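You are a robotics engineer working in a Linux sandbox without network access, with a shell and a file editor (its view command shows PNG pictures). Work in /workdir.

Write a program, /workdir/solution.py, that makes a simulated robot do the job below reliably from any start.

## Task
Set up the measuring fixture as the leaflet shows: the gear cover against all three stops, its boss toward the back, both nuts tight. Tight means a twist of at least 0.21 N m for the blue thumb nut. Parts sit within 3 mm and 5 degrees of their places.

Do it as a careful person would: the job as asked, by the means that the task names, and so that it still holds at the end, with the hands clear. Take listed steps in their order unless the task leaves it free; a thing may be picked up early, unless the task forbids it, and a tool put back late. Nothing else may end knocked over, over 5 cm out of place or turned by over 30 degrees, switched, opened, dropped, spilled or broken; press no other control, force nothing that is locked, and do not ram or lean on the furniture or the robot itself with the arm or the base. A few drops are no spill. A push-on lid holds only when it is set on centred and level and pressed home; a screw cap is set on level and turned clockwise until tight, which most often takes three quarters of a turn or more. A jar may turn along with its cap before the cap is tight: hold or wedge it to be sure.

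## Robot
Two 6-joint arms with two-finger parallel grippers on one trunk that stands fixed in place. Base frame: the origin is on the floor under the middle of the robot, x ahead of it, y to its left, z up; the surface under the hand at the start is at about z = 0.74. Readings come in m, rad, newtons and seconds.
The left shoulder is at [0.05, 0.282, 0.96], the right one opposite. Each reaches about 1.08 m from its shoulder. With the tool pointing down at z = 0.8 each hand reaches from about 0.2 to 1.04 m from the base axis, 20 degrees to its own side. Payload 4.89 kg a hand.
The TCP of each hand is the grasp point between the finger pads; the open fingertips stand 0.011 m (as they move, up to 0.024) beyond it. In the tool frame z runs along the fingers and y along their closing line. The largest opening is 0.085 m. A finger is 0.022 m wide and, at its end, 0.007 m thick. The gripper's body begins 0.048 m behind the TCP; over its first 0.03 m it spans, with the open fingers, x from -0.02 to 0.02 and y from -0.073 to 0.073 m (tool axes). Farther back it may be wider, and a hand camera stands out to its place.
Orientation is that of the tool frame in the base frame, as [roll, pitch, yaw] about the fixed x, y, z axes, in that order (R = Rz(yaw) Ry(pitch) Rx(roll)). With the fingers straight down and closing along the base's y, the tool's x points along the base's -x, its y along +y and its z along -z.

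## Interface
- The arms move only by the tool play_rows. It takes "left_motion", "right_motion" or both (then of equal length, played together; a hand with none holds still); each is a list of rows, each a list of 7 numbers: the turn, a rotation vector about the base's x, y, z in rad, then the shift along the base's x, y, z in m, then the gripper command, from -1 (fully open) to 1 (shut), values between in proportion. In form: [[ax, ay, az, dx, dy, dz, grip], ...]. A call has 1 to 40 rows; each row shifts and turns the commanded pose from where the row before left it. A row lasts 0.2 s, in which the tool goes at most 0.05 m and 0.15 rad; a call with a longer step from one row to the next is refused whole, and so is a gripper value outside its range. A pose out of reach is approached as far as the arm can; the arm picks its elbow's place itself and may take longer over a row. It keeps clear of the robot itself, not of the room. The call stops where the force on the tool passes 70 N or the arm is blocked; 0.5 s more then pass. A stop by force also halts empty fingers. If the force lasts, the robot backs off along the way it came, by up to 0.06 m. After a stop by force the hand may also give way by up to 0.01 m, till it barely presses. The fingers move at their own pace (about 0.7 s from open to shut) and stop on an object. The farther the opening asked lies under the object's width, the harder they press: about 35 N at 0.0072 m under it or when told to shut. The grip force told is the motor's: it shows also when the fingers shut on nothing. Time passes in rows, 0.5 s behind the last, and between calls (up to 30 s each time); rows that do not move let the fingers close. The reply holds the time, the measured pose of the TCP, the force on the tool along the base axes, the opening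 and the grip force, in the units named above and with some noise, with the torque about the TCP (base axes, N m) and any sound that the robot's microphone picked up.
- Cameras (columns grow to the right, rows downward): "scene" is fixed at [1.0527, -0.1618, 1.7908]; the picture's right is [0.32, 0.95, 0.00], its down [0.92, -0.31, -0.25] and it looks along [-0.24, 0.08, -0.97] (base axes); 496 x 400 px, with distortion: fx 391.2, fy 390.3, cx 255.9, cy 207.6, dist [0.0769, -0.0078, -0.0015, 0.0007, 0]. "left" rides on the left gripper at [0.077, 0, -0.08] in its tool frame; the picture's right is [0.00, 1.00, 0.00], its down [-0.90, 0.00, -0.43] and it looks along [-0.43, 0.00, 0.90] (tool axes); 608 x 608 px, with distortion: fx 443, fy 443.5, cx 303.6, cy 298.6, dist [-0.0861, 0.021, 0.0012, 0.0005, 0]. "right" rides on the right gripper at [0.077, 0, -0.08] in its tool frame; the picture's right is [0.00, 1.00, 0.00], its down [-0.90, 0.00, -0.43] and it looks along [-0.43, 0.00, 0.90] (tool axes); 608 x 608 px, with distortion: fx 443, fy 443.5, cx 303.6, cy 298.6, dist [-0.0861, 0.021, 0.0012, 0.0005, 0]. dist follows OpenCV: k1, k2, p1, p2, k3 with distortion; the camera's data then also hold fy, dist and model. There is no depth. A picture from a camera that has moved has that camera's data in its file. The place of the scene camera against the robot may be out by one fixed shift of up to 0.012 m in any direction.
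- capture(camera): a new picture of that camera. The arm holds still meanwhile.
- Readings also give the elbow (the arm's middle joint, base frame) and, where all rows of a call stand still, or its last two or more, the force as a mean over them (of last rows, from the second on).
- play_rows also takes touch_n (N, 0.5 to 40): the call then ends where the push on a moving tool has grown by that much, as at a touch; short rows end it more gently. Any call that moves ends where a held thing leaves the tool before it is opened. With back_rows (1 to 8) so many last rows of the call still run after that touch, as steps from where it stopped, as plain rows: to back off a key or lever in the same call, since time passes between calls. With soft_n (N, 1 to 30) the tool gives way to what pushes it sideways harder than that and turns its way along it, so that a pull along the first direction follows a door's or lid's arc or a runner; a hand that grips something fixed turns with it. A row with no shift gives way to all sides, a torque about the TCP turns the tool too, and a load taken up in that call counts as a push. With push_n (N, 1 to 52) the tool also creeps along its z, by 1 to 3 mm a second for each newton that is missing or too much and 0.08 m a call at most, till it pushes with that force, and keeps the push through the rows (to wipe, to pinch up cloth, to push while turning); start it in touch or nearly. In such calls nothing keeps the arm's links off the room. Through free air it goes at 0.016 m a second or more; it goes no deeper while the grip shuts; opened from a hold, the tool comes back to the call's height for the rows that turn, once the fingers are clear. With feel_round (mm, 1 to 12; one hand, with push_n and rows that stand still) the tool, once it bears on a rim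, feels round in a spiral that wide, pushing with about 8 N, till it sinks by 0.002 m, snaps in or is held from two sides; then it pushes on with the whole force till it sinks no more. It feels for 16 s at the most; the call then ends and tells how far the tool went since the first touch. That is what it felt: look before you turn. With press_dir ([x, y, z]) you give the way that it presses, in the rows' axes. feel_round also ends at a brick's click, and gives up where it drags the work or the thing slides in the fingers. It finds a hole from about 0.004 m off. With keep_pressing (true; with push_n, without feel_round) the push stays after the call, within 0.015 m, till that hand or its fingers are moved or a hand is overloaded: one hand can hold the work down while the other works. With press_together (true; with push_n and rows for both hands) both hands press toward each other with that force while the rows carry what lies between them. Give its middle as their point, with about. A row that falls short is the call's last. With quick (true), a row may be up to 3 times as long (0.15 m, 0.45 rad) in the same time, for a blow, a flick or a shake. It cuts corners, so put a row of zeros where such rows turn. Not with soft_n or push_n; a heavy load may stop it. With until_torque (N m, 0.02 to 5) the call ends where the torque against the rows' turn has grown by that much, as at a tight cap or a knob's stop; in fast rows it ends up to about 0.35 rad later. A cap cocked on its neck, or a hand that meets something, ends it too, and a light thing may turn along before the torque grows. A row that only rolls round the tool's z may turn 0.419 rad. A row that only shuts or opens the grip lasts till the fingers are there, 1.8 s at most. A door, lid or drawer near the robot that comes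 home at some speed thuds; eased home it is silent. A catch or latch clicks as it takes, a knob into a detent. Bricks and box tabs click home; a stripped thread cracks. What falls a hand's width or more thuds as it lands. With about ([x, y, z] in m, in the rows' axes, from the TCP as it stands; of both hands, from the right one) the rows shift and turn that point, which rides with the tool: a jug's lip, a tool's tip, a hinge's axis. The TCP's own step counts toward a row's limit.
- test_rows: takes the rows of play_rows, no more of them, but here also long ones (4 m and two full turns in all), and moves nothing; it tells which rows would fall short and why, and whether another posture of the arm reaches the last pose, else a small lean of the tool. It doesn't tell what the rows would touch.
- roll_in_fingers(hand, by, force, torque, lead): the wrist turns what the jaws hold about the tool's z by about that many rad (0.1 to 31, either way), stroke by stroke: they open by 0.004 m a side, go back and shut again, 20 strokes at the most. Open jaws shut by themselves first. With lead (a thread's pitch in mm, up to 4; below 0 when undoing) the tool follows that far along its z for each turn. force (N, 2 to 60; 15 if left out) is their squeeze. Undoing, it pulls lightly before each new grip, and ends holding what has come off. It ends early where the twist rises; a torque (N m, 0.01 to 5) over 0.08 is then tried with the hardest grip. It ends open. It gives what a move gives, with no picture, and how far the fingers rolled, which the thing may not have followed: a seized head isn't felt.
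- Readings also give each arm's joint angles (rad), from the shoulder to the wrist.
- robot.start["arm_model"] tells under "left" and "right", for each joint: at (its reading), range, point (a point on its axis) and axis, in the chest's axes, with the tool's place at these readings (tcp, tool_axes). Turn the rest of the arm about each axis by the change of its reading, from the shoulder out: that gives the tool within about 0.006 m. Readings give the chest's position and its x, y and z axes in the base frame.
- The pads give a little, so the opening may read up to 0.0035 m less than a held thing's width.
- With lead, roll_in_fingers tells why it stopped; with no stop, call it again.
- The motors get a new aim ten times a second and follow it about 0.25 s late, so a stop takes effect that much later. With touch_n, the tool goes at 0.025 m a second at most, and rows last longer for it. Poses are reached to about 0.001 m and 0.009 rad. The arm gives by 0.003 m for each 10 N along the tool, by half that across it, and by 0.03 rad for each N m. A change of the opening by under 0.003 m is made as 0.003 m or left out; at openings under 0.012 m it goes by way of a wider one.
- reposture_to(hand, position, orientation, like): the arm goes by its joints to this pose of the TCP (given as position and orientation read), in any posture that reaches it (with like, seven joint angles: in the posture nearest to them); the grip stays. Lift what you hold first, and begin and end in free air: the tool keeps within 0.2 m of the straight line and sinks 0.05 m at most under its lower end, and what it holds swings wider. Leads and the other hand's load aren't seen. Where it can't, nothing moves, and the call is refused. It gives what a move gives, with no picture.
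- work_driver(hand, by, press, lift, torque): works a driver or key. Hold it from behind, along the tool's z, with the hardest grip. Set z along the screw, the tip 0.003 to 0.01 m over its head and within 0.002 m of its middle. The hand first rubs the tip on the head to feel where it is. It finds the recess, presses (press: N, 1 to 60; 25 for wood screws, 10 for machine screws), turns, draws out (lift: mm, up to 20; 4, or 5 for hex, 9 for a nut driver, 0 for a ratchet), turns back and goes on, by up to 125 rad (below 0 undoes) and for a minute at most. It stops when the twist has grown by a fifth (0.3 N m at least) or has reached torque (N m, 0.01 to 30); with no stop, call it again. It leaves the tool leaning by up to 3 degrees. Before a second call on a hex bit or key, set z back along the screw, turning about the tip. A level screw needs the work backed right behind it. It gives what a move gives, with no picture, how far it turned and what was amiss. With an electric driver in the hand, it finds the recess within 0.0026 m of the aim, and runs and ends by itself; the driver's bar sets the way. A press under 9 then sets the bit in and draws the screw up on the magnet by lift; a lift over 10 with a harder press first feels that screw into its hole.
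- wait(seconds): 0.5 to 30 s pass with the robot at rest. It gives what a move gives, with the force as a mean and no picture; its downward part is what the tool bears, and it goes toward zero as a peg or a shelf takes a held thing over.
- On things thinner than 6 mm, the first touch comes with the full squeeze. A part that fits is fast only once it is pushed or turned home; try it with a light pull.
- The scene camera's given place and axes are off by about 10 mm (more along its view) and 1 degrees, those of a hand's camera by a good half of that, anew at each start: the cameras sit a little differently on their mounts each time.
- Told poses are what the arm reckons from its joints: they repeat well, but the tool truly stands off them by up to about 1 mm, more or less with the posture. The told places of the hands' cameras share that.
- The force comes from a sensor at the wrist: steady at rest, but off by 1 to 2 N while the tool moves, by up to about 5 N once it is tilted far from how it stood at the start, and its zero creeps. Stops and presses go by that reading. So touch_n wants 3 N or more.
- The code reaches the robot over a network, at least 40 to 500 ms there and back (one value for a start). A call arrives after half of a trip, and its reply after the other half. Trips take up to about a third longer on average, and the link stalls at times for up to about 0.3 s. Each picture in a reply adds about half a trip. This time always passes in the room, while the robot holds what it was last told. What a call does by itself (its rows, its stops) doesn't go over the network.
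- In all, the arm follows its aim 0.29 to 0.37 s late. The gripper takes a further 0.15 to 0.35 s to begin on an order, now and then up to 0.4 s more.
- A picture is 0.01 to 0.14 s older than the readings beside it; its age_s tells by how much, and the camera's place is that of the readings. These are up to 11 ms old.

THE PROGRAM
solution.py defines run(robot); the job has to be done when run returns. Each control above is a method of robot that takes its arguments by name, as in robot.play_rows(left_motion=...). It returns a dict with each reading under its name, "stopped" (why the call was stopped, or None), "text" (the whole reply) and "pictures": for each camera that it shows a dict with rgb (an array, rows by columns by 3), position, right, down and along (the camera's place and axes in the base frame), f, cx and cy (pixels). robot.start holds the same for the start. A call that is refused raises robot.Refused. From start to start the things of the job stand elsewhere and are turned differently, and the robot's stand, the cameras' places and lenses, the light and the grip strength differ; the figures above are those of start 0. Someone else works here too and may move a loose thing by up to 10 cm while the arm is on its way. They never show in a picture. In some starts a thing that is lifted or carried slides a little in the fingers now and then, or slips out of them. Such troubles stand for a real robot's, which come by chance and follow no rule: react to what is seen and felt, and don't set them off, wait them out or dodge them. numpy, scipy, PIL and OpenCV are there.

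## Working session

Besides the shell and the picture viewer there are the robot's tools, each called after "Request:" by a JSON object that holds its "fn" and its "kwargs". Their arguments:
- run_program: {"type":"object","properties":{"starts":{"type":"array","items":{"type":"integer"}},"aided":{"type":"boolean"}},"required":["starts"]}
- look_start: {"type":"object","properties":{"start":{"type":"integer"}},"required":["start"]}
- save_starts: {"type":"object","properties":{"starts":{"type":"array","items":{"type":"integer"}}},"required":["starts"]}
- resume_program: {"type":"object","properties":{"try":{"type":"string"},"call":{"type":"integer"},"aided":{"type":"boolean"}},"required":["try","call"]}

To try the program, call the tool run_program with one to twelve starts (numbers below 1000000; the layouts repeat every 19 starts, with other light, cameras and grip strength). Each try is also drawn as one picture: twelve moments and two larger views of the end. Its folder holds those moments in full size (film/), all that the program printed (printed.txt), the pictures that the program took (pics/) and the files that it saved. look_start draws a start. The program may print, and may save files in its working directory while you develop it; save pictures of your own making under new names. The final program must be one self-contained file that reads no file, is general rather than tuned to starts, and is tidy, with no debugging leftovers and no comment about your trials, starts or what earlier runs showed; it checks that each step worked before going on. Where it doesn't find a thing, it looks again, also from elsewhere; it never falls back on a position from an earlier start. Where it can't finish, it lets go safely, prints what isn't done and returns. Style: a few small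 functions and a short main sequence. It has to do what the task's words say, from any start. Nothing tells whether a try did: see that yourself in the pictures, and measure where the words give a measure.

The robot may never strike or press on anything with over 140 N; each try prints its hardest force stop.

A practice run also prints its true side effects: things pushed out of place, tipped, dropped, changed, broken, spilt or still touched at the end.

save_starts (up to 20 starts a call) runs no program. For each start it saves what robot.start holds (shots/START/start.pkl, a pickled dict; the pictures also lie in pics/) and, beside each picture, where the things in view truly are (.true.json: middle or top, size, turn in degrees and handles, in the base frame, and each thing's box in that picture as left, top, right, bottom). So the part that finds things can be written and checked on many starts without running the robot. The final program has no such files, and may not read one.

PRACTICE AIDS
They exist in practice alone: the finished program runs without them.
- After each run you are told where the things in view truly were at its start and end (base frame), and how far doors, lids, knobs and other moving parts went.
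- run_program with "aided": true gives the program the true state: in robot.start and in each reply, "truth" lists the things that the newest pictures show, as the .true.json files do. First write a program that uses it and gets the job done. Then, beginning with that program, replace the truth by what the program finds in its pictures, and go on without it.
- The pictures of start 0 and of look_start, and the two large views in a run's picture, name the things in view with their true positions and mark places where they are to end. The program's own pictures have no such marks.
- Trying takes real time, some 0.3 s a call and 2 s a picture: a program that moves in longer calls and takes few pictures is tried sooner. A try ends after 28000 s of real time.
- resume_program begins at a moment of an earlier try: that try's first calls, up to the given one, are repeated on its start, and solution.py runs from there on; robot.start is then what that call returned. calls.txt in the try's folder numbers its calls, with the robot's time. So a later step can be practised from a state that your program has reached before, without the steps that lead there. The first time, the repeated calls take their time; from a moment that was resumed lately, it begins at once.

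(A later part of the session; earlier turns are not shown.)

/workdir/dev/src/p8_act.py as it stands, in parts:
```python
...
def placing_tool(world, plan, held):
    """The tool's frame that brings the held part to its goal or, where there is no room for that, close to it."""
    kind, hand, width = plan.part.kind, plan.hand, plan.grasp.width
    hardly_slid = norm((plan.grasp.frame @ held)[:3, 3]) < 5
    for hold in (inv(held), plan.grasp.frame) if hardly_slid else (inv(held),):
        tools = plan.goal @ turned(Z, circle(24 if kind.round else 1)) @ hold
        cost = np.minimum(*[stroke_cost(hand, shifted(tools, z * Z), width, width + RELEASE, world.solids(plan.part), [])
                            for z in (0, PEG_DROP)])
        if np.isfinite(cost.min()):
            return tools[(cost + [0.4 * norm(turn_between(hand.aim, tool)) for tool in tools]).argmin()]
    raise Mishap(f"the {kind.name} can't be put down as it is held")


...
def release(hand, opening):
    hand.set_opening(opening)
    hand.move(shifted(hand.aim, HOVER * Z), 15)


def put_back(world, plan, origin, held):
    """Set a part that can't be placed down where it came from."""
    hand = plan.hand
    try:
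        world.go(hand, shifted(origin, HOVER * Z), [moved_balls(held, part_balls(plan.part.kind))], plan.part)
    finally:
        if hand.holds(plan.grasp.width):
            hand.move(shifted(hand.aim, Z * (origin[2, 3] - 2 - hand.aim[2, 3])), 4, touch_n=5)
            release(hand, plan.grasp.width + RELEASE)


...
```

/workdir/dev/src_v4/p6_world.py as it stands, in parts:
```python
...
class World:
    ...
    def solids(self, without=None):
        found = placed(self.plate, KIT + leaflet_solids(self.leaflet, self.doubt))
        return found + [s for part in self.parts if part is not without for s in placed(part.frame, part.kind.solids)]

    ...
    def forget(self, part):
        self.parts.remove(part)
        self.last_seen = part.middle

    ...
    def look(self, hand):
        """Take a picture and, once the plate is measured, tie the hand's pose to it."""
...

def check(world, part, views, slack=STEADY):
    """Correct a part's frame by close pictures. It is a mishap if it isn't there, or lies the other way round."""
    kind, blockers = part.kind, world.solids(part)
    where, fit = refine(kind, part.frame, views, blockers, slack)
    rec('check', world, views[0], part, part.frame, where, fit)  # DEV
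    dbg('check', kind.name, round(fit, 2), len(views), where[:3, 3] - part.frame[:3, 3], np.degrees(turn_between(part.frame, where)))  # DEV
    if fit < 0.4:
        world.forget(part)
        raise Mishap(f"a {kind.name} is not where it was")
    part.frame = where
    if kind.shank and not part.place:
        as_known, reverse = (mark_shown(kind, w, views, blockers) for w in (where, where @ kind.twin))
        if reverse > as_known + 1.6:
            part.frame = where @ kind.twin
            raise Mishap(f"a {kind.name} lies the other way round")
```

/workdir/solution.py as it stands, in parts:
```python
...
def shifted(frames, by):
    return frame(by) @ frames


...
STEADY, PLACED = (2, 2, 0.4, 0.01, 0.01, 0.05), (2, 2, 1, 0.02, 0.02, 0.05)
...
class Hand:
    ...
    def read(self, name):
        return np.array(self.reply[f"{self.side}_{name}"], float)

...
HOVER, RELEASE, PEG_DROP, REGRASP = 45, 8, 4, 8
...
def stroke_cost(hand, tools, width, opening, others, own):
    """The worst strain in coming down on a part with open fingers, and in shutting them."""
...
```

```bash
cd /workdir && cat dev/src/p5_arm.py dev/src/p2_view.py
```

```text
# ---------------------------------------------------------------- arms

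UPPER_ARM, FOREARM, ARM_OFFSET, WRIST_LINK, HAND_LENGTH = 425, 392, 134, 100, 242
REACH, WRIST_RANGE, WIDEST = 806, 2.95, 85


def hand_balls(opening):
    """Balls (x, y, z, radius) in the tool's frame that cover the hand, with a margin."""
    h, tip = opening / 2, tip_reach(opening)
    half = [(x, h + 3.5, tip - z, 4) for x in (-8.5, 0, 8.5) for z in (2.5, 11, 20, 30)]
    half += [(0, h + 7.5, tip - z, 8) for z in (12, 24, 36)] + [(x, h + 7, tip - 47, 10) for x in (-12, 12)]
    half += [(0, h + 24, tip - 52, 15), (0, h / 2 + 42, -54, 17), (0, 58, -80, 22), (0, 28, -67, 28)]
    middle = [(0, 0, -67, 28), (-42, 0, -95, 26), (-42, 0, -112, 26), (82, 0, -97, 30), (52, 0, -105, 22)]
    middle += [(0, 0, z, 50) for z in (-120, -155, -190, -225, -255)]
    return np.vstack([half, np.multiply(half, (1, -1, 1, 1)), middle])


def finger_solids(opening):
    h, tip = opening / 2, tip_reach(opening)
    half = [((-11, h - 1.5, tip - 38), (11, h + 7, tip)), ((-8, h + 1, tip - 42), (8, h + 14, tip - 6)),
            ((-20, h, -72), (20, h + 15, tip - 39)), ((-14, h, -72), (14, h + 38, tip - 42))]
    return placed(turned(Z, np.pi), [box(*b) for b in half]) + [box(*b) for b in half]


def part_balls(kind):
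    return np.array([(*point, 1.0) for solid in kind.solids for point in np.vstack([
        apply(solid.frame, grid(*[np.linspace(-h, h, int(h / 5) + 2) * (0.75 if solid.round else 1)
                                  for h in solid.half[:2]]).reshape(-1, 3) + s * solid.half[2] * Z)
        for s in (-1, 1)])])


def moved_balls(frames, balls):
    places = apply(frames, balls[:, :3])
    return np.concatenate([places, np.broadcast_to(balls[:, 3:], places.shape[:-1] + (1,))], -1)


class Arm:
    """The posture that an arm takes, elbow up, for each of a row of tool frames."""

    def __init__(self, hand, tools):
        along = tools[:, :3, 2]
        centre = tools[:, :3, 3] - HAND_LENGTH * along
        x, y, _ = (centre - hand.shoulder).T
        pan = np.arctan2(y, x) + hand.outward * np.arcsin(ARM_OFFSET / np.hypot(x, y).clip(200))
        self.ahead = np.stack([np.cos(pan), np.sin(pan), 0 * pan], 1)
        across = np.cross(Z, self.ahead)
        link = np.cross(along, across)
        upright, link = norm(link, axis=1), unit(link)
        out = hand.outward * across
        wrist = centre - WRIST_LINK * link + ARM_OFFSET * out
        r, h = ((wrist - hand.shoulder) * self.ahead).sum(1), wrist[:, 2] - hand.shoulder[2]
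        span = np.hypot(r, h)
        bend = np.arccos(((UPPER_ARM ** 2 + span ** 2 - FOREARM ** 2) / (2 * UPPER_ARM * span)).clip(-1, 1))
        lift = (np.arctan2(h, r) + bend)[:, None]
        elbow = hand.shoulder + UPPER_ARM * (np.cos(lift) * self.ahead + np.sin(lift) * Z)
        self.spare = np.where((upright > 0.35) & (r > 180), REACH - span, -1e3)
        self.roll = np.arctan2((link * tools[:, :3, 1]).sum(1), -(link * tools[:, :3, 0]).sum(1))
        spine = [(centre - WRIST_LINK / 2 * link, 62)] + [(wrist - d * out, 70) for d in (-20, 40, 95, 150)]
        spine += [(wrist + s * (elbow - wrist), 66) for s in np.linspace(0.12, 0.88, 7)]
        spine += [(elbow - d * out, 80) for d in (0, 70, 140)]
        self.balls = np.stack([np.c_[points, np.full(len(points), radius)] for points, radius in spine], 1)


def body_gaps(hand, tools, balls, solids):
    return gaps(np.concatenate([moved_balls(tools, balls), Arm(hand, tools).balls], 1), solids)


def strain(hand, tools, opening, solids):
    """What it costs to stand in each tool frame: infinite if out of reach or in a collision."""
    arm = Arm(hand, tools)
    cost = (np.exp(-arm.spare.clip(0) / 12) * 3 + 0.03 * arm.roll ** 2 + (np.abs(arm.roll) > 2.75)
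            + 2 * np.arccos(-tools[:, 2, 2].clip(-1, 1)) ** 2)
    cost[(arm.spare < 0) | (np.abs(arm.roll) > WRIST_RANGE) | (tools[:, 2, 2] > -0.3)] = np.inf
    free = np.isfinite(cost)
    gap = body_gaps(hand, tools[free], hand_balls(opening), solids)
    cost[free] += np.where(gap.min(1) < -0.6, np.inf, norm(3 * np.exp(-gap / 2.5), axis=1))
    return cost


def glide(a, b, laps=0):
    """Closely spaced tool frames from a to b; the tool leans over directly and rolls by so many extra laps."""
    leans = [aligning(-Z, f[:3, 2]) for f in (a, b)]
    spins = [(frame(turn=-lean) @ f)[:2, 1] for lean, f in zip(leans, (a, b))]
    spins = np.unwrap([np.arctan2(-x, y) for x, y in spins]) + (0, 2 * np.pi * laps)
    turn = norm(leans[1] - leans[0]) + abs(spins[1] - spins[0])
    count = 3 * int(max(norm(b[:3, 3] - a[:3, 3]) / 46, turn / 0.145) + 1) + 1
    return (frame(np.linspace(a[:3, 3], b[:3, 3], count), np.linspace(*leans, count))
            @ turned(Z, np.linspace(*spins, count)) @ DOWN)


def within_reach(hand, tools):
    for _ in range(3):
        arm = Arm(hand, tools)
        tools = shifted(tools, arm.ahead * arm.spare.clip(-100, 0)[:, None])
    return tools


def route(hand, target, balls, solids):
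    """The lowest clear way to the target, as legs up, across and down."""
    start = hand.aim
    laps = min((0, 1, -1), key=lambda n: np.abs(np.unwrap(Arm(hand, glide(start, target, n)).roll)).max().round(3))
    best = (-np.inf, None)
    for lift in range(0, 330, 15):
        level = min(start[2, 3], target[2, 3]) + lift
        ends = [shifted(f, Z * max(0, level - f[2, 3])) for f in (start, target)]
        across = within_reach(hand, glide(*ends, laps))
        legs = glide(start, across[0]), across, glide(across[-1], target)
        up, over, down = (body_gaps(hand, leg, balls, solids).min(1) for leg in legs)
        room = min(over.min() - 9, up.min() - min(up[0] - 1, 0), down.min() - min(down[-1] - 1, 0))
        best = max(best, (room, legs), key=lambda pair: pair[0])
        if room >= 0:
            break
    if best[0] < -8:
        raise Mishap("no clear way for the arm")
    return best[1]


class Hand:
    """One arm with its gripper and camera. aim is the frame that the tool was last told to take."""

    def __init__(self, robot, side):
        self.robot, self.side, self.outward = robot, side, 1 if side == "left" else -1
        self.shoulder = 1000 * np.add(robot.start["chest position"], robot.start["arm_model"][side]["point"][0])
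        self.home = frame(self.shoulder + (500, 110 * self.outward, 160)) @ DOWN
        self.reply, self.mount, self.bias = robot.start, np.eye(4), np.zeros(3)
        self.aim, self.grip = self.tool(), -1.0

    def read(self, name):
        return np.array(self.reply[f"{self.side}_{name}"], float)

    def tool(self):
        turn = Rotation.from_euler("xyz", self.read("orientation")).as_rotvec()
        return frame(1000 * self.read("position") + self.bias, turn)

    def opening(self):
        return 1000 * float(self.read("grip_width"))

    def rows(self, frames, step=49, swing=0.149):
        rows = []
        for target in frames:
            turn, shift = turn_between(self.aim, target), target[:3, 3] - self.aim[:3, 3]
            count = int(max(norm(shift) / step, norm(turn) / swing)) + 1
            rows += [[*(turn / count), *(shift / count / 1000), self.grip]] * count
            self.aim = target
        return rows

    def grip_rows(self, opening):
        self.grip = float(np.clip(1 - 2 * opening / WIDEST, -1, 1))
        return self.rows([self.aim])

    def play(self, rows, quick=False, **guards):
        """Returns whether the rows were stopped, which only a guarded move may be."""
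        for first in range(0, len(rows), 40):
            motion = np.array(rows[first:first + 40], float).tolist()
            try:
                self.reply = self.robot.play_rows(**{f"{self.side}_motion": motion}, quick=quick, **guards)
            except self.robot.Refused as refusal:
                self.aim = self.tool()
                raise Mishap(str(refusal)) from refusal
            if self.reply["stopped"]:
                self.aim = self.tool()
                if not guards:
                    raise Mishap(self.reply["stopped"])
                return True
        return False

    def move(self, target, step=49, **guards):
        return self.play(self.rows([target], step), **guards)

    def travel(self, target, solids, load=()):
        balls = np.vstack([hand_balls(self.opening()), *load])
        legs = [leg for leg in route(self, target, balls, solids) if not np.allclose(leg[0], leg[-1], atol=1e-3)]
        self.play([row for leg in legs for row in self.rows([*leg[3::3], leg[-1]])])

    def set_opening(self, opening):
        self.play(self.grip_rows(opening))

    def holds(self, width):
        return -3.5 < self.opening() - width < 2

    def capture(self):
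        return View(self.robot.capture(camera=self.side)["pictures"][self.side], self)


# ---------------------------------------------------------------- cameras

CAMERA_MOUNT = frame((77, 0, -80), -np.arcsin(0.43) * Y) @ turned(Z, np.pi / 2)


class View:
    """One picture with its lens and the place of its camera."""

    def __init__(self, picture, hand=None):
        axes = np.array([picture["right"], picture["down"], picture["along"]]).T
        self.told = frame(np.multiply(picture["position"], 1000), Rotation.from_matrix(axes).as_rotvec())
        self.camera = self.told @ hand.mount if hand else self.told
        self.hand, self.opening = hand, hand.opening() if hand else None
        self.focus = np.array([picture["f"], picture["fy"]])
        self.centre = np.array([picture["cx"], picture["cy"]])
        self.dist = np.array(picture["dist"], float)
        self.rgb = np.asarray(picture["rgb"], np.float32)
        self.grey = self.rgb.mean(2)
        self.holes, self.maps = (np.zeros((0, 3)), np.zeros((0, 2))), {}

    @property
    def eye(self):
        return self.camera[:3, 3]

    @property
    def tool(self):
        return self.camera @ inv(CAMERA_MOUNT @ self.hand.mount)

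    def project(self, points, camera=None):
        camera = self.camera if camera is None else camera
        local = (points - camera[:3, 3]) @ camera[:3, :3]
        u, v = np.moveaxis(np.clip(local[..., :2] / np.maximum(local[..., 2:], 1), -1.5, 1.5), -1, 0)
        k1, k2, p1, p2 = self.dist[:4]
        r = u * u + v * v
        radial = 1 + k1 * r + k2 * r * r + 2 * (p1 * v + p2 * u)
        return np.stack([u * radial + p2 * r, v * radial + p1 * r], -1) * self.focus + self.centre

    def ray(self, pixel):
        flat = np.reshape((pixel - self.centre) / self.focus, (1, 1, 2))
        return unit(self.camera[:3, :3] @ np.append(cv2.undistortPoints(flat, np.eye(3), self.dist), 1))

    def ground(self, pixel, z):
        ray = self.ray(pixel)
        return self.eye + ray * (z - self.eye[2]) / ray[2]

    def inside(self, pixels, margin=2):
        return ((pixels > margin) & (pixels < np.subtract(self.grey.shape[::-1], margin + 1))).all(-1)


def sample(image, pixels):
    """Image values at a two-dimensional array of pixel places."""
    return cv2.remap(image, pixels.astype(np.float32), None, cv2.INTER_LINEAR, borderMode=cv2.BORDER_REPLICATE)


def grid(xs, ys):
    return np.stack(np.meshgrid(xs, ys, [0.0], indexing="ij"), -1)[:, :, 0]


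# ---------------------------------------------------------------- the plate and the leaflet

def find_plate(view, guess, reach, swing):
    """Match the plate's pattern of holes within reach and swing of a guess; None if it isn't there."""
    def detail(image):
        return cv2.GaussianBlur(image, None, 1.0) - cv2.GaussianBlur(image, None, 4.0)

    near = grid(np.arange(-100, 101, 2), np.arange(-140, 141, 2))
    wide = grid(np.arange(-100 - reach, 101 + reach, 2), np.arange(-140 - reach, 141 + reach, 2))
    seen = detail(np.log(sample(view.grey, view.project(apply(guess, wide))) + 60))
    best = (0.3, None)
    for angle in np.arange(-swing, swing + 0.01, 0.025):
        points = near @ turned(Z, angle)[:3, :3]
        on_plate = (np.abs(points[..., :2]) < (68, 110)).all(-1)
        in_hole = norm(points[:, :, None] - HOLES, axis=-1).min(-1) < 4.2
        pattern = detail((0.3 * on_plate - 1.0 * in_hole).astype(np.float32))
        _, score, _, (j, i) = cv2.minMaxLoc(cv2.matchTemplate(seen, pattern, cv2.TM_CCOEFF_NORMED))
        if score > best[0]:
            best = (score, guess @ frame((2 * i - reach, 2 * j - reach, 0), angle * Z))
    return best[1]


def find_holes(view, plate):
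    """The empty holes that show in a close view: their places on the plate, and their pixels."""
    patch = grid(np.arange(-7, 7.1, 0.5), np.arange(-7, 7.1, 0.5)).reshape(-1, 3)
    radius = norm(patch, axis=1)
    middles = HOLES.copy()
    for _ in range(3):
        pixels = view.project(apply(plate, middles[:, None] + patch))
        grey = sample(view.grey, pixels)
        rim = grey[:, (radius > 5.5) & (radius < 6.5)]
        bright = np.median(rim, axis=1, keepdims=True) + 1
        dark = np.clip((0.85 - grey / bright) / 0.4, 0, 1) * (radius < 6)
        middles += dark @ patch / (dark.sum(1, keepdims=True) + 1e-6)
    good = ((np.abs(dark.sum(1) / 4 / (np.pi * 16) - 1.05) < 0.25) & (rim.min(1) > 0.7 * bright[:, 0])
            & view.inside(pixels).all(1) & (norm(middles - HOLES, axis=1) < 5))
    return HOLES[good], view.project(apply(plate, middles[good]))


def hole_errors(view, plate, camera):
    places, pixels = view.holes
    return view.project(apply(plate, places), camera) - pixels


def tie_to_holes(view, plate):
    """Correct the place of a view's camera by the plate's holes, where these show."""
    def camera(x):
        return view.camera @ frame(x[:3], 0.003 * x[3:])

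    view.holes = find_holes(view, plate)
    if len(view.holes[0]) >= 3:
        view.camera = camera(least_squares(lambda x: np.r_[x, 2 * hole_errors(view, plate, camera(x)).ravel()],
                                           np.zeros(6), loss="soft_l1").x)


def calibrate(views, plate, hands):
    """Fit the plate's frame and the mount of each hand's camera to the holes seen. Returns the plate.

    A miss common to all holes of one view counts little: the arm stands a little off its told pose.
    """
    def unpack(x):
        mounts = {hand: frame(8 * m[:3], 0.015 * m[3:]) for hand, m in zip(hands, x[4:].reshape(-1, 6))}
        return plate @ frame(15 * x[:3], 0.03 * x[3] * Z), mounts

    def errors(x):
        fitted, mounts = unpack(x)
        misses = [hole_errors(v, fitted, v.told @ mounts[v.hand]) for v in views if len(v.holes[0])]
        return np.concatenate([x] + [3 * (m - 0.92 * m.mean(0)).ravel() for m in misses])

    plate, mounts = unpack(least_squares(errors, np.zeros(4 + 6 * len(hands)), loss="soft_l1").x)
    for hand in hands:
        hand.mount = mounts[hand]
    for view in views:
        view.camera = view.told @ view.hand.mount
    return plate


def find_leaflet(views, guess, reach, step, swing):
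    """The frame of the printed page's foot, by the bright rim of that page, within reach and swing of a guess."""
    share = np.linspace(0.03, 0.97, 20)[:, None]
    side, slope = LEAFLET_WIDTH / 2 * Y, LEAFLET_RIDGE
    foot = side * (2 * share - 1)
    rim = np.vstack([foot, foot + slope, share * slope + side, share * slope - side])
    inward = np.repeat([unit(slope), -unit(slope), -Y, Y], len(share), axis=0) * step

    def contrast(view, frames):
        points = apply(guess, rim)
        shown = view.inside(view.project(points), 30) & ~hidden(view.eye, points, fingers(view))
        inner, outer = (sample(view.rgb.min(2), view.project(apply(frames, rim + s * inward))) for s in (0.8, -1.2))
        return (np.clip(inner - outer, -30, 30) + 0.06 * step * inner) @ (shown | (view.hand is None))

    offsets = grid(*[np.arange(-r, r + 1, step) for r in reach]).reshape(-1, 3)
    frames = [shifted(guess @ turned(Z, a), offsets) for a in np.arange(-swing, swing + 0.001, step / 200)]
    return np.concatenate(frames)[np.concatenate([sum(contrast(v, f) for v in views) for f in frames]).argmax()]


def leaflet_solids(where, margin):
    """The leaflet's stand as a solid wedge, made of slabs that reach inward from its front and its back."""
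    solids = []
    for foot, inward in ((0 * X, -X), (-LEAFLET_DEPTH * X, X)):
        slope = LEAFLET_RIDGE - foot
        face = where @ frame(foot, np.arctan2(slope[0], slope[2]) * Y)
        for depth in (0, 30, 90):
            half = np.array([depth + 4, LEAFLET_WIDTH, norm(slope) - 1.25 * depth]) / 2
            solids.append(Solid(face @ frame(inward * depth / 2 + half[2] * Z), half + margin, False))
    return solids
```

```bash
cd /workdir && cat dev/src/p4_see.py; cat dev/build.py dev/lint.py dev/hooks.py dev/exp_full.py
```

```text
# ---------------------------------------------------------------- finding parts in pictures

FREE, LEVEL = (8, 8, 8, 0.2, 0.2, 0.2), (8, 8, 8, 0.002, 0.002, 0.2)
STEADY, PLACED = (2, 2, 0.4, 0.01, 0.01, 0.05), (2, 2, 1, 0.02, 0.02, 0.05)
HELD, SLID = (1.2, 1, 0.5, 0.006, 0.015, 0.01), (3, 1, 3, 0.006, 0.1, 0.05)


def silhouette(view, pieces, where):
    mask = np.zeros(view.grey.shape, np.uint8)
    for piece in pieces:
        hull = cv2.convexHull(view.project(apply(where, piece)).astype(np.float32))
        cv2.fillConvexPoly(mask, (hull * 16).astype(np.int32), 1, shift=4)
    return mask


def fingers(view):
    return placed(view.tool, finger_solids(view.opening)) if view.hand else []


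def colour_map(view, kind):
    if kind not in view.maps:
        smooth = cv2.GaussianBlur(view.rgb, None, 0.7) * 165 / np.median(view.grey[:380])
        view.maps[kind] = kind.colour(*np.moveaxis(smooth, 2, 0)).clip(0, 1).astype(np.float32)
    return view.maps[kind]


def outline(view, pieces, where, blockers):
    """The visible points of a shape's outline, in its own frame, and their outward normals in the picture."""
    points, normals = [], []
    for piece in pieces:
        flat = view.project(apply(where, piece))
        ring = cv2.convexHull(flat.astype(np.float32), returnPoints=False)[:, 0]
        ring = np.append(ring, ring[0])
        runs = np.diff(flat[ring], axis=0)
        along = np.append(0, np.cumsum(norm(runs, axis=1)))
        at = np.linspace(0, along[-1], int(np.clip(along[-1] / 3, 12, 150)) + 2)[1:-1]
        points.append(np.stack([np.interp(at, along, c) for c in piece[ring].T], 1))
        normals.append(unit(runs[np.searchsorted(along, at) - 1]) @ [[0, -1], [1, 0]])
    points, normals = np.vstack(points), np.vstack(normals)
    pixels = view.project(apply(where, points))
    keep = ((sample(silhouette(view, pieces, where), (pixels + 2.5 * normals)[None])[0] == 0)
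            & view.inside(pixels, 5) & ~hidden(view.eye, apply(where, points), blockers + fingers(view)))
    return points[keep], normals[keep]


def find_edges(view, kind, pixels, normals, reach):
    """How far along each normal the part's colour ends, and whether it does so at all."""
    def along(offsets):
        return pixels[:, None] + offsets[..., None] * normals[:, None]

    steps = np.arange(-reach - 2, reach + 3.0)
    profile = sample(colour_map(view, kind), along(steps))
    drops = profile[:, :-4] - profile[:, 4:]
    offsets = steps[2:-2][(drops - 0.3 * np.abs(steps[2:-2]) / reach).argmax(1)]
    for _ in range(3):
        rgb = sample(view.rgb, along(offsets[:, None] + np.linspace(-2.5, 2.5, 11)))
        rgb -= rgb[:, -2:].mean(1, keepdims=True)
        inner = rgb[:, :2].mean(1, keepdims=True)
        share = ((rgb * inner).sum(2) / ((inner ** 2).sum(2) + 1)).clip(0, 1)
        offsets = offsets + (share.mean(1) - 0.5) * 5.5
    return offsets, drops.max(1) > 0.3


def refine(kind, guess, views, blockers, slack=FREE, axes=np.eye(4)):
    """Fit the part's outline to the pictures. Returns its frame and the share of the outline that fits.

    slack is the doubt in the guess: shifts along the given axes, then turns about them.
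    """
    pivot = axes.copy()
    pivot[:3, 3] = Part(kind, guess).middle
    x = np.zeros(6)
    for reach in (12, 8, 5, 4, 3, 3):
        steps = (x + np.vstack([np.zeros(6), 1e-3 * np.eye(6)])) * slack
        trials = pivot @ frame(steps[:, :3], steps[:, 3:]) @ inv(pivot) @ guess
        rows, fits = [np.c_[np.eye(6), -x]], [np.zeros(1, bool)]
        for view in views:
            points, normals = outline(view, kind.pieces, trials[0], blockers)
            if len(points) >= 8:
                pixels = view.project(apply(trials, points))
                offsets, found = find_edges(view, kind, pixels[0], normals, reach)
                slopes = 1e3 * ((pixels[1:] - pixels[0]) * normals).sum(2).T
                grain = norm(pivot[:3, 3] - view.eye) / view.focus[0]
                weights = found / np.sqrt(1 + (offsets * 3 / reach) ** 4) * min(10, 9 * grain) / np.sqrt(len(points))
                rows.append(np.c_[slopes, offsets] * weights[:, None])
                fits.append(found & (np.abs(offsets) < max(1.5, 0.6 / grain)))
        rows = np.vstack(rows)
        x = x + np.linalg.lstsq(rows[:, :6], rows[:, 6], rcond=None)[0]
    return trials[0], np.concatenate(fits).mean()


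def crease_scores(view, trials, blur):
    """How well the clamp's creases lie on edges of the picture, for each of these closely spaced frames."""
    where, points = trials[len(trials) // 2], CREASES.mean(1)
    eye = apply(inv(where), view.eye[None])[0]
    at_far_rim = points + (eye - points) * 10 / abs(eye[2] - 30)
    through_hole = norm([points[:, :2], at_far_rim[:, :2]], axis=2).max(0) < 5.2
    shown = ((through_hole | ~hidden(eye, points, CLAMP.body)) & view.inside(view.project(apply(where, points)))
             & ~hidden(view.eye, apply(where, points), fingers(view)))
    if not shown.any():
        return np.zeros(len(trials))
    strokes = view.project(apply(where, CREASES[shown]))
    normals = unit(strokes[:, 1] - strokes[:, 0]) @ [[0, -1], [1, 0]]
    crowding = np.exp(-norm(strokes[:, :1] - strokes[:, 0], axis=2) ** 2 / 12).sum(1)
    gradient = blur * np.dstack(np.gradient(cv2.GaussianBlur(np.log(view.grey + 20), None, blur))[::-1])
    slopes = (sample(gradient, view.project(apply(trials, points[shown]))) * normals).sum(2)
    return (np.sqrt(np.abs(slopes).clip(0, 0.15)) - 0.14) @ (1 / crowding)


def slid(view, held, shift, turn):
    """The frames of a held part that has shifted and turned between the pads."""
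    return view.tool @ frame(15 * Z + shift, np.multiply.outer(turn, Y)) @ frame(-15 * Z) @ held


def fit_held_clamp(view, held):
    """The frame of the clamp in the fingers. It goes by its creases, since glare hides its colour."""
    def best(slides, blur):
        slides = np.stack(np.meshgrid(*slides), -1).reshape(-1, 4)
        scores = crease_scores(view, slid(view, held, slides[:, :3], slides[:, 3] / 40), blur)
        scores -= 1.2 * np.log1p(norm(slides, axis=1))
        return scores.max(), slides[scores.argmax()]

    _, slide = max((best((range(-8, 9), 0, range(-5, 12), turn), 2) for turn in range(-20, 21)), key=lambda p: p[0])
    for blur, step in ((1.5, 0.5), (1, 0.25), (1, 0.1)):
        _, slide = best(slide[:, None] + step * np.arange(-3, 4), blur)
    return slid(view, held, slide[:3], slide[3] / 40)


def fit_held(view, kind, held, blockers):
    """The frame of a part in the fingers, by its coloured outline: as it was held, or slid."""
    where, fit = refine(kind, view.tool @ held, [view], blockers, HELD, view.tool)
    if fit < 0.65:
        guesses = [slid(view, held, z * Z, turn) for z in (0, -5, 5, 10) for turn in (0, -0.25, 0.25)]
        other, better = max((refine(kind, g, [view], blockers, SLID, view.tool) for g in guesses), key=lambda p: p[1])
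        where, fit = (other, better) if better > fit + 0.15 else (where, fit)
    return where if fit > 0.35 else view.tool @ held


def mark_shown(kind, where, views, blockers):
    """The evidence that the edges of the kind's mark lie where this frame puts them."""
    evidence = 0
    for view in views:
        own = placed(where, [box(*np.add(s.frame[:3, 3], np.outer((-1, 1), s.half - (1.5, 1.5, 0.5))))
                             for s in kind.body])
        points, normals = outline(view, [corners(kind.mark)], where, blockers + own)
        if len(points):
            across = view.project(apply(where, points))[:, None] + np.arange(-3, 3.1)[:, None] * normals[:, None]
            rgb = np.log(sample(view.rgb, across) + 20)
            steps = (rgb[:, 2:] - rgb[:, :-2])[:, 1:-1]
            evidence += (np.abs(steps).max((1, 2)).clip(0, 0.2) - 0.08).sum()
    return evidence


def best_shift(view, signed, kind, where):
    """Slide the part's silhouette over a map that is 1 on its colour and -1 elsewhere: score, middle's pixel."""
    mask = silhouette(view, kind.pieces, where)
    x, y, w, h = cv2.boundingRect(mask)
    middle = Part(kind, where).middle
    reach = int(view.focus[0] * (10 + kind.radius / 2) / norm(middle - view.eye))
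    if not w:
        return 0, view.project(middle)
    patch = cv2.getRectSubPix(signed, (w + 2 * reach, h + 2 * reach), (x + (w - 1) / 2, y + (h - 1) / 2))
    scores = cv2.matchTemplate(patch, mask[y:y + h, x:x + w].astype(np.float32), cv2.TM_CCORR)
    _, score, _, at = cv2.minMaxLoc(scores)
    return score / reach ** 2, view.project(middle) + at - reach


def fit_near(kind, spot, maps, blockers):
    """Try each posture and heading about a spot in the views' signed maps. Returns a frame and its fit."""
    def guess(posture, angle):
        where = frame(spot, angle * Z) @ posture @ frame(-kind.middle)
        scores, pixels = zip(*[best_shift(view, signed, kind, where) for view, signed in maps.items()])
        across = [np.eye(3) - np.outer(*[view.ray(pixel)] * 2) for view, pixel in zip(maps, pixels)]
        pulls = [a @ (view.eye - spot) for a, view in zip(across, maps)]
        return sum(scores), shifted(where, np.linalg.solve(sum(across) + 0.003 * np.eye(3), sum(pulls)))

    views, results = list(maps), []
    for rank, posture in enumerate(kind.postures):
        headings = circle(1 if kind.round and abs(posture[2, 2]) > 0.99 else 24)
        slack = LEVEL if np.abs(posture[2, :3]).max() > 0.999 else FREE
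        for _, where in sorted((guess(posture, angle) for angle in headings), key=lambda g: -g[0])[:2]:
            where, fit = refine(kind, where, views, blockers, slack)
            results.append((fit - 0.05 * (rank > 0) - 0.1 * (slack is FREE), slack, where))
    _, slack, where = max(results, key=lambda result: result[0])
    if kind.mark:
        where = max((where, where @ kind.twin), key=lambda w: mark_shown(kind, w, views, blockers) + 3 * w[2, 2])
    return refine(kind, where, views, blockers, slack)


def blobs(view, signed, kind, blockers):
    """Patches of about the part's size: how far off the picture's middle, the spot on the table, the mask."""
    solid = cv2.morphologyEx((signed > 0).astype(np.uint8), cv2.MORPH_OPEN, np.ones((3, 3)))
    count, labels, stats, middles = cv2.connectedComponentsWithStats(solid)
    for k in range(1, count):
        spot = view.ground(middles[k], PLATE_Z - 3)
        share = stats[k, 4] / np.pi / (view.focus[0] * kind.radius / norm(spot - view.eye)) ** 2
        if 0.08 < share < 2 and 0 < view.eye[2] - spot[2] > 0.45 * norm(spot - view.eye):
            if not hidden(view.eye, spot[None] + 10 * Z, blockers)[0]:
                yield norm(middles[k] - view.centre), spot, view, labels == k


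def find_parts(kind, count, views, known, blockers):
    """Look for so many more parts of a kind, beside the known ones."""
    def erase(mask_of):
        for view, signed in maps.items():
            signed[cv2.dilate(mask_of(view), np.ones((5, 5))) > 0] = -0.3

    def shows(view, spot):
        points = spot + kind.radius * 0.6 * np.vstack([X, -X, Y, -Y]) + 8 * Z
        return view.inside(view.project(points)).all() and not hidden(view.eye, points, blockers + fingers(view)).any()

    maps, found = {view: 2 * colour_map(view, kind) - 1 for view in views}, []
    erase(lambda view: silhouette(view, [corners(s) for s in fingers(view)], np.eye(4)))
    for part in known:
        erase(lambda view: silhouette(view, part.kind.pieces, part.frame))
    seeds = sorted((seed for view in views for seed in blobs(view, maps[view], kind, blockers)), key=lambda s: s[0])
    for _, spot, seen_in, mask in 2 * seeds:
        if len(found) == count or (maps[seen_in][mask] > 0).mean() < 0.35:
            continue
        usable = sorted((v for v in views if shows(v, spot)), key=lambda v: norm(v.eye - spot))
        if len(usable) < 2:
            continue
        where, fit = fit_near(kind, spot, {view: maps[view] for view in usable[:4]}, blockers)
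        part = Part(kind, where)
        if fit > 0.5 and -22 < part.middle[2] - PLATE_Z < 70:
            part.fit = fit, len(usable)  # DEV
            found.append(part)
            erase(lambda view: silhouette(view, kind.pieces, where))
        else:
            maps[seen_in][mask] = -0.3
    return found
import glob, sys
src=''.join(open(f).read() for f in sorted(glob.glob('/workdir/dev/src/p*.py')))
if len(sys.argv)==1: src=''.join(l for l in src.splitlines(True) if '# DEV' not in l)
for f in sys.argv[1:]: src+=open('/workdir/dev/'+f).read()
open('/workdir/solution.py','w').write(src)
print(len(src.splitlines()),'lines')
import ast,re,collections
src=open('/workdir/solution.py').read(); T=ast.parse(src)
for i,l in enumerate(src.splitlines(),1):
    if len(l)>120: print('long',i,len(l),l.strip()[:60])
    if re.search(r'dbg|rec\(|\bsys\b|DEV|open\(',l): print('dev',i,l)
loads=collections.Counter(n.id for n in ast.walk(T) if isinstance(n,ast.Name) and isinstance(n.ctx,ast.Load))
attrs=collections.Counter(n.attr for n in ast.walk(T) if isinstance(n,ast.Attribute) and isinstance(n.ctx,ast.Load))
for n in ast.walk(T):
    if isinstance(n,(ast.FunctionDef,ast.ClassDef)) and not loads[n.name] and not attrs[n.name] and not n.name.startswith('__'): print('unused def',n.name)
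    if isinstance(n,(ast.Import,ast.ImportFrom)):
        for a in n.names:
            if not loads[a.asname or a.name]: print('unused import',a.name)
    if isinstance(n,ast.Name) and isinstance(n.ctx,ast.Store) and not loads[n.id] and not attrs[n.id] and n.id!='_': print('unused name',n.id,n.lineno)
    if isinstance(n,ast.Attribute) and isinstance(n.ctx,ast.Store) and not attrs[n.attr]: print('unused attr',n.attr,n.lineno)
    if isinstance(n,ast.FunctionDef):
        L={m.id for m in ast.walk(n) if isinstance(m,ast.Name) and isinstance(m.ctx,ast.Load)}
        for m in ast.walk(n):
            if isinstance(m,ast.Name) and isinstance(m.ctx,ast.Store) and m.id not in L and m.id!='_': print('unused local',n.name,m.id)
        for a in n.args.args:
            if a.arg not in L: print('unused arg',n.name,a.arg)
        if n.end_lineno-n.lineno>22: print('size',n.name,n.end_lineno-n.lineno+1)
print(sum(isinstance(n,ast.FunctionDef) for n in ast.walk(T)),'functions')


# ================================================================ DEV HOOKS
import pickle as _pickle, time as _time, traceback as _tb
np.set_printoptions(precision=2, suppress=True, linewidth=200)
_LOG = []
_TRACE = open('trace.txt', 'w')
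def dbg(*a):
    print(*a, file=_TRACE, flush=True)
class _Spy:
    def __init__(s, robot):
        s._r = robot; s.start = robot.start; s.Refused = robot.Refused; s.n = 0
    def __getattr__(s, name):
        def call(**kw):
            rep = getattr(s._r, name)(**kw); s.n += 1
            slim = {k: v for k, v in rep.items() if k not in ('text', 'pictures')}
            if name == 'capture':
                P = rep['pictures'][kw['camera']]; slim['picture'] = {k: v for k, v in P.items() if k != 'rgb'}
                dbg(f'#{s.n} capture', kw['camera'])
            else:
                h = 'left' if 'left_motion' in kw or kw.get('hand') == 'left' else 'right'
                extra = {k: v for k, v in rep.items() if not k.startswith(('left_', 'right_', 'chest', 'text', 'clock', 'pictures', 'truth', 'stopped', 'right joints', 'left joints'))}
                dbg(f'#{s.n} t={rep["clock"]}', h[0], len(kw.get(h + '_motion', [])), {k: v for k, v in kw.items() if 'motion' not in k and v} or '', 'p', np.array(rep[h + '_position']) * 1000, 'F', rep[h + '_force'], rep[h + '_torque'], 'w', round(rep[h + '_grip_width'] * 1000, 1), (rep['stopped'] or '')[:110], extra or '')
            _LOG.append((s.n, name, kw, slim))
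            return rep
        return call
def _save():
    _pickle.dump(_LOG, open('log.pkl', 'wb'))
_REC = []
def rec(tag, world, view, part, guess, result, fit):
    _REC.append(dict(tag=tag, n=world.robot.n, kind=KINDS.index(part.kind), camera=view.camera, mount=view.hand.mount, opening=view.opening, guess=guess, result=result, fit=fit,
                     plate=world.plate, leaflet=world.leaflet, parts=[(KINDS.index(p.kind), p.frame) for p in world.parts if p is not part]))
    _pickle.dump(_REC, open('rec.pkl', 'wb'))
_run = run
def run(robot):
    try: _run(_Spy(robot))
    except Exception: print(_tb.format_exc()[-300:]); dbg(_tb.format_exc())
    _save()
```

```bash
cd /workdir && python3 - <<'E'
import re
p='dev/src/p6_world.py'; s=open(p).read()
s=s.replace("def check(world, part, views, slack=STEADY):","def check(world, part, views, slack=STEADY, least_fit=0.4):").replace("    if fit < 0.4:\n        world.forget(part)","    if fit < least_fit:\n        world.forget(part)")
open(p,'w').write(s)
p='dev/src/p8_act.py'; s=open(p).read()
s=s.replace("""    release(hand, plan.grasp.width + RELEASE)
    check(world, part, [world.look(hand)])""","""    release(hand, plan.grasp.width + RELEASE)
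    check(world, part, [world.look(hand)], least_fit=0.5)""")
s=s.replace("""    kind, hand, width = plan.part.kind, plan.hand, plan.grasp.width
    hardly_slid""","""    kind, hand, width, others = plan.part.kind, plan.hand, plan.grasp.width, world.solids(plan.part)
    hardly_slid""").replace("""        cost = np.minimum(*[stroke_cost(hand, shifted(tools, z * Z), width, width + RELEASE, world.solids(plan.part), [])
                            for z in (0, PEG_DROP)])""","""        cost = np.minimum(*[stroke_cost(hand, shifted(tools, z * Z), width, width + RELEASE, others, [])
                            for z in (0, PEG_DROP)])""")
open(p,'w').write(s)
E
python3 dev/build.py && python3 dev/lint.py; diff -r dev/src_v4 dev/src; python3 dev/build.py hooks.py exp_full.py && python3 -c "import ast;ast.parse(open('/workdir/solution.py').read())"; cp -r dev/src dev/src_v5
```

```text
1570 lines
unused arg blueness r
size refine 25
size find_parts 29
160 functions
diff -r dev/src_v4/p2_view.py dev/src/p2_view.py
158,160c158,166
<     pages = [(foot, LEAFLET_RIDGE - foot) for foot in (0 * X, -LEAFLET_DEPTH * X)]
<     return [Solid(where @ frame(foot + slope / 2, np.arctan2(slope[0], slope[2]) * Y),
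<                   np.array([4, LEAFLET_WIDTH, norm(slope)]) / 2 + margin, False) for foot, slope in pages]
---
>     """The leaflet's stand as a solid wedge, made of slabs that reach inward from its front and its back."""
>     solids = []
>     for foot, inward in ((0 * X, -X), (-LEAFLET_DEPTH * X, X)):
>         slope = LEAFLET_RIDGE - foot
>         face = where @ frame(foot, np.arctan2(slope[0], slope[2]) * Y)
>         for depth in (0, 30, 90):
>             half = np.array([depth + 4, LEAFLET_WIDTH, norm(slope) - 1.25 * depth]) / 2
>             solids.append(Solid(face @ frame(inward * depth / 2 + half[2] * Z), half + margin, False))
>     return solids
diff -r dev/src_v4/p3_kinds.py dev/src/p3_kinds.py
43c43
<     lying = [g for z in range(-10, top - 8, 7) for g in side_grasps(width, z, width / 2 - 2, (60, 75, 90))]
---
>     lying = [g for z in range(-10, top - 11, 6) for g in side_grasps(width, z, width / 2 - 2, (60, 75, 90))]
diff -r dev/src_v4/p6_world.py dev/src/p6_world.py
170c170
< def check(world, part, views, slack=STEADY):
---
> def check(world, part, views, slack=STEADY, least_fit=0.4):
176c176
<     if fit < 0.4:
---
>     if fit < least_fit:
diff -r dev/src_v4/p8_act.py dev/src/p8_act.py
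22a23,32
> def draw_clear(world, plan, held):
>     """Draw a part that lies against the leaflet's stand, or partly in it, out sideways before it is lifted."""
>     hand, stand = plan.hand, world.plate @ world.leaflet
>     outward = stand[:3, 1] * np.sign(stand[:3, 1] @ (plan.part.middle - stand[:3, 3]))
>     for _ in range(4):
>         if gaps(moved_balls(hand.aim @ held, part_balls(plan.part.kind)), leaflet_solids(stand, 0)).min() < 5:
>             dbg('draw clear')  # DEV
>             hand.move(shifted(hand.aim, 15 * outward + Z), 5, touch_n=6)
> 
> 
33,40c43,52
<     """The tool's frame that brings the held part to its goal, by the best turn of a round one."""
<     kind, hand = plan.part.kind, plan.hand
<     tools = plan.goal @ turned(Z, circle(24 if kind.round else 1)) @ inv(held)
<     cost = stroke_cost(hand, shifted(tools, PEG_DROP * Z), plan.grasp.width, plan.grasp.width + RELEASE,
<                        world.solids(plan.part), [])
<     if not np.isfinite(cost.min()):
<         raise Mishap(f"the {kind.name} can't be put down as it is held")
<     return tools[(cost + [0.4 * norm(turn_between(hand.aim, tool)) for tool in tools]).argmin()]
---
>     """The tool's frame that brings the held part to its goal or, where there is no room for that, close to it."""
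>     kind, hand, width, others = plan.part.kind, plan.hand, plan.grasp.width, world.solids(plan.part)
>     hardly_slid = norm((plan.grasp.frame @ held)[:3, 3]) < 5
>     for hold in (inv(held), plan.grasp.frame) if hardly_slid else (inv(held),):
>         tools = plan.goal @ turned(Z, circle(24 if kind.round else 1)) @ hold
>         cost = np.minimum(*[stroke_cost(hand, shifted(tools, z * Z), width, width + RELEASE, others, [])
>                             for z in (0, PEG_DROP)])
>         if np.isfinite(cost.min()):
>             return tools[(cost + [0.4 * norm(turn_between(hand.aim, tool)) for tool in tools]).argmin()]
>     raise Mishap(f"the {kind.name} can't be put down as it is held")
105a118
>     draw_clear(world, plan, held)
117c130
<     check(world, part, [world.look(hand)])
---
>     check(world, part, [world.look(hand)], least_fit=0.5)
1628 lines
```

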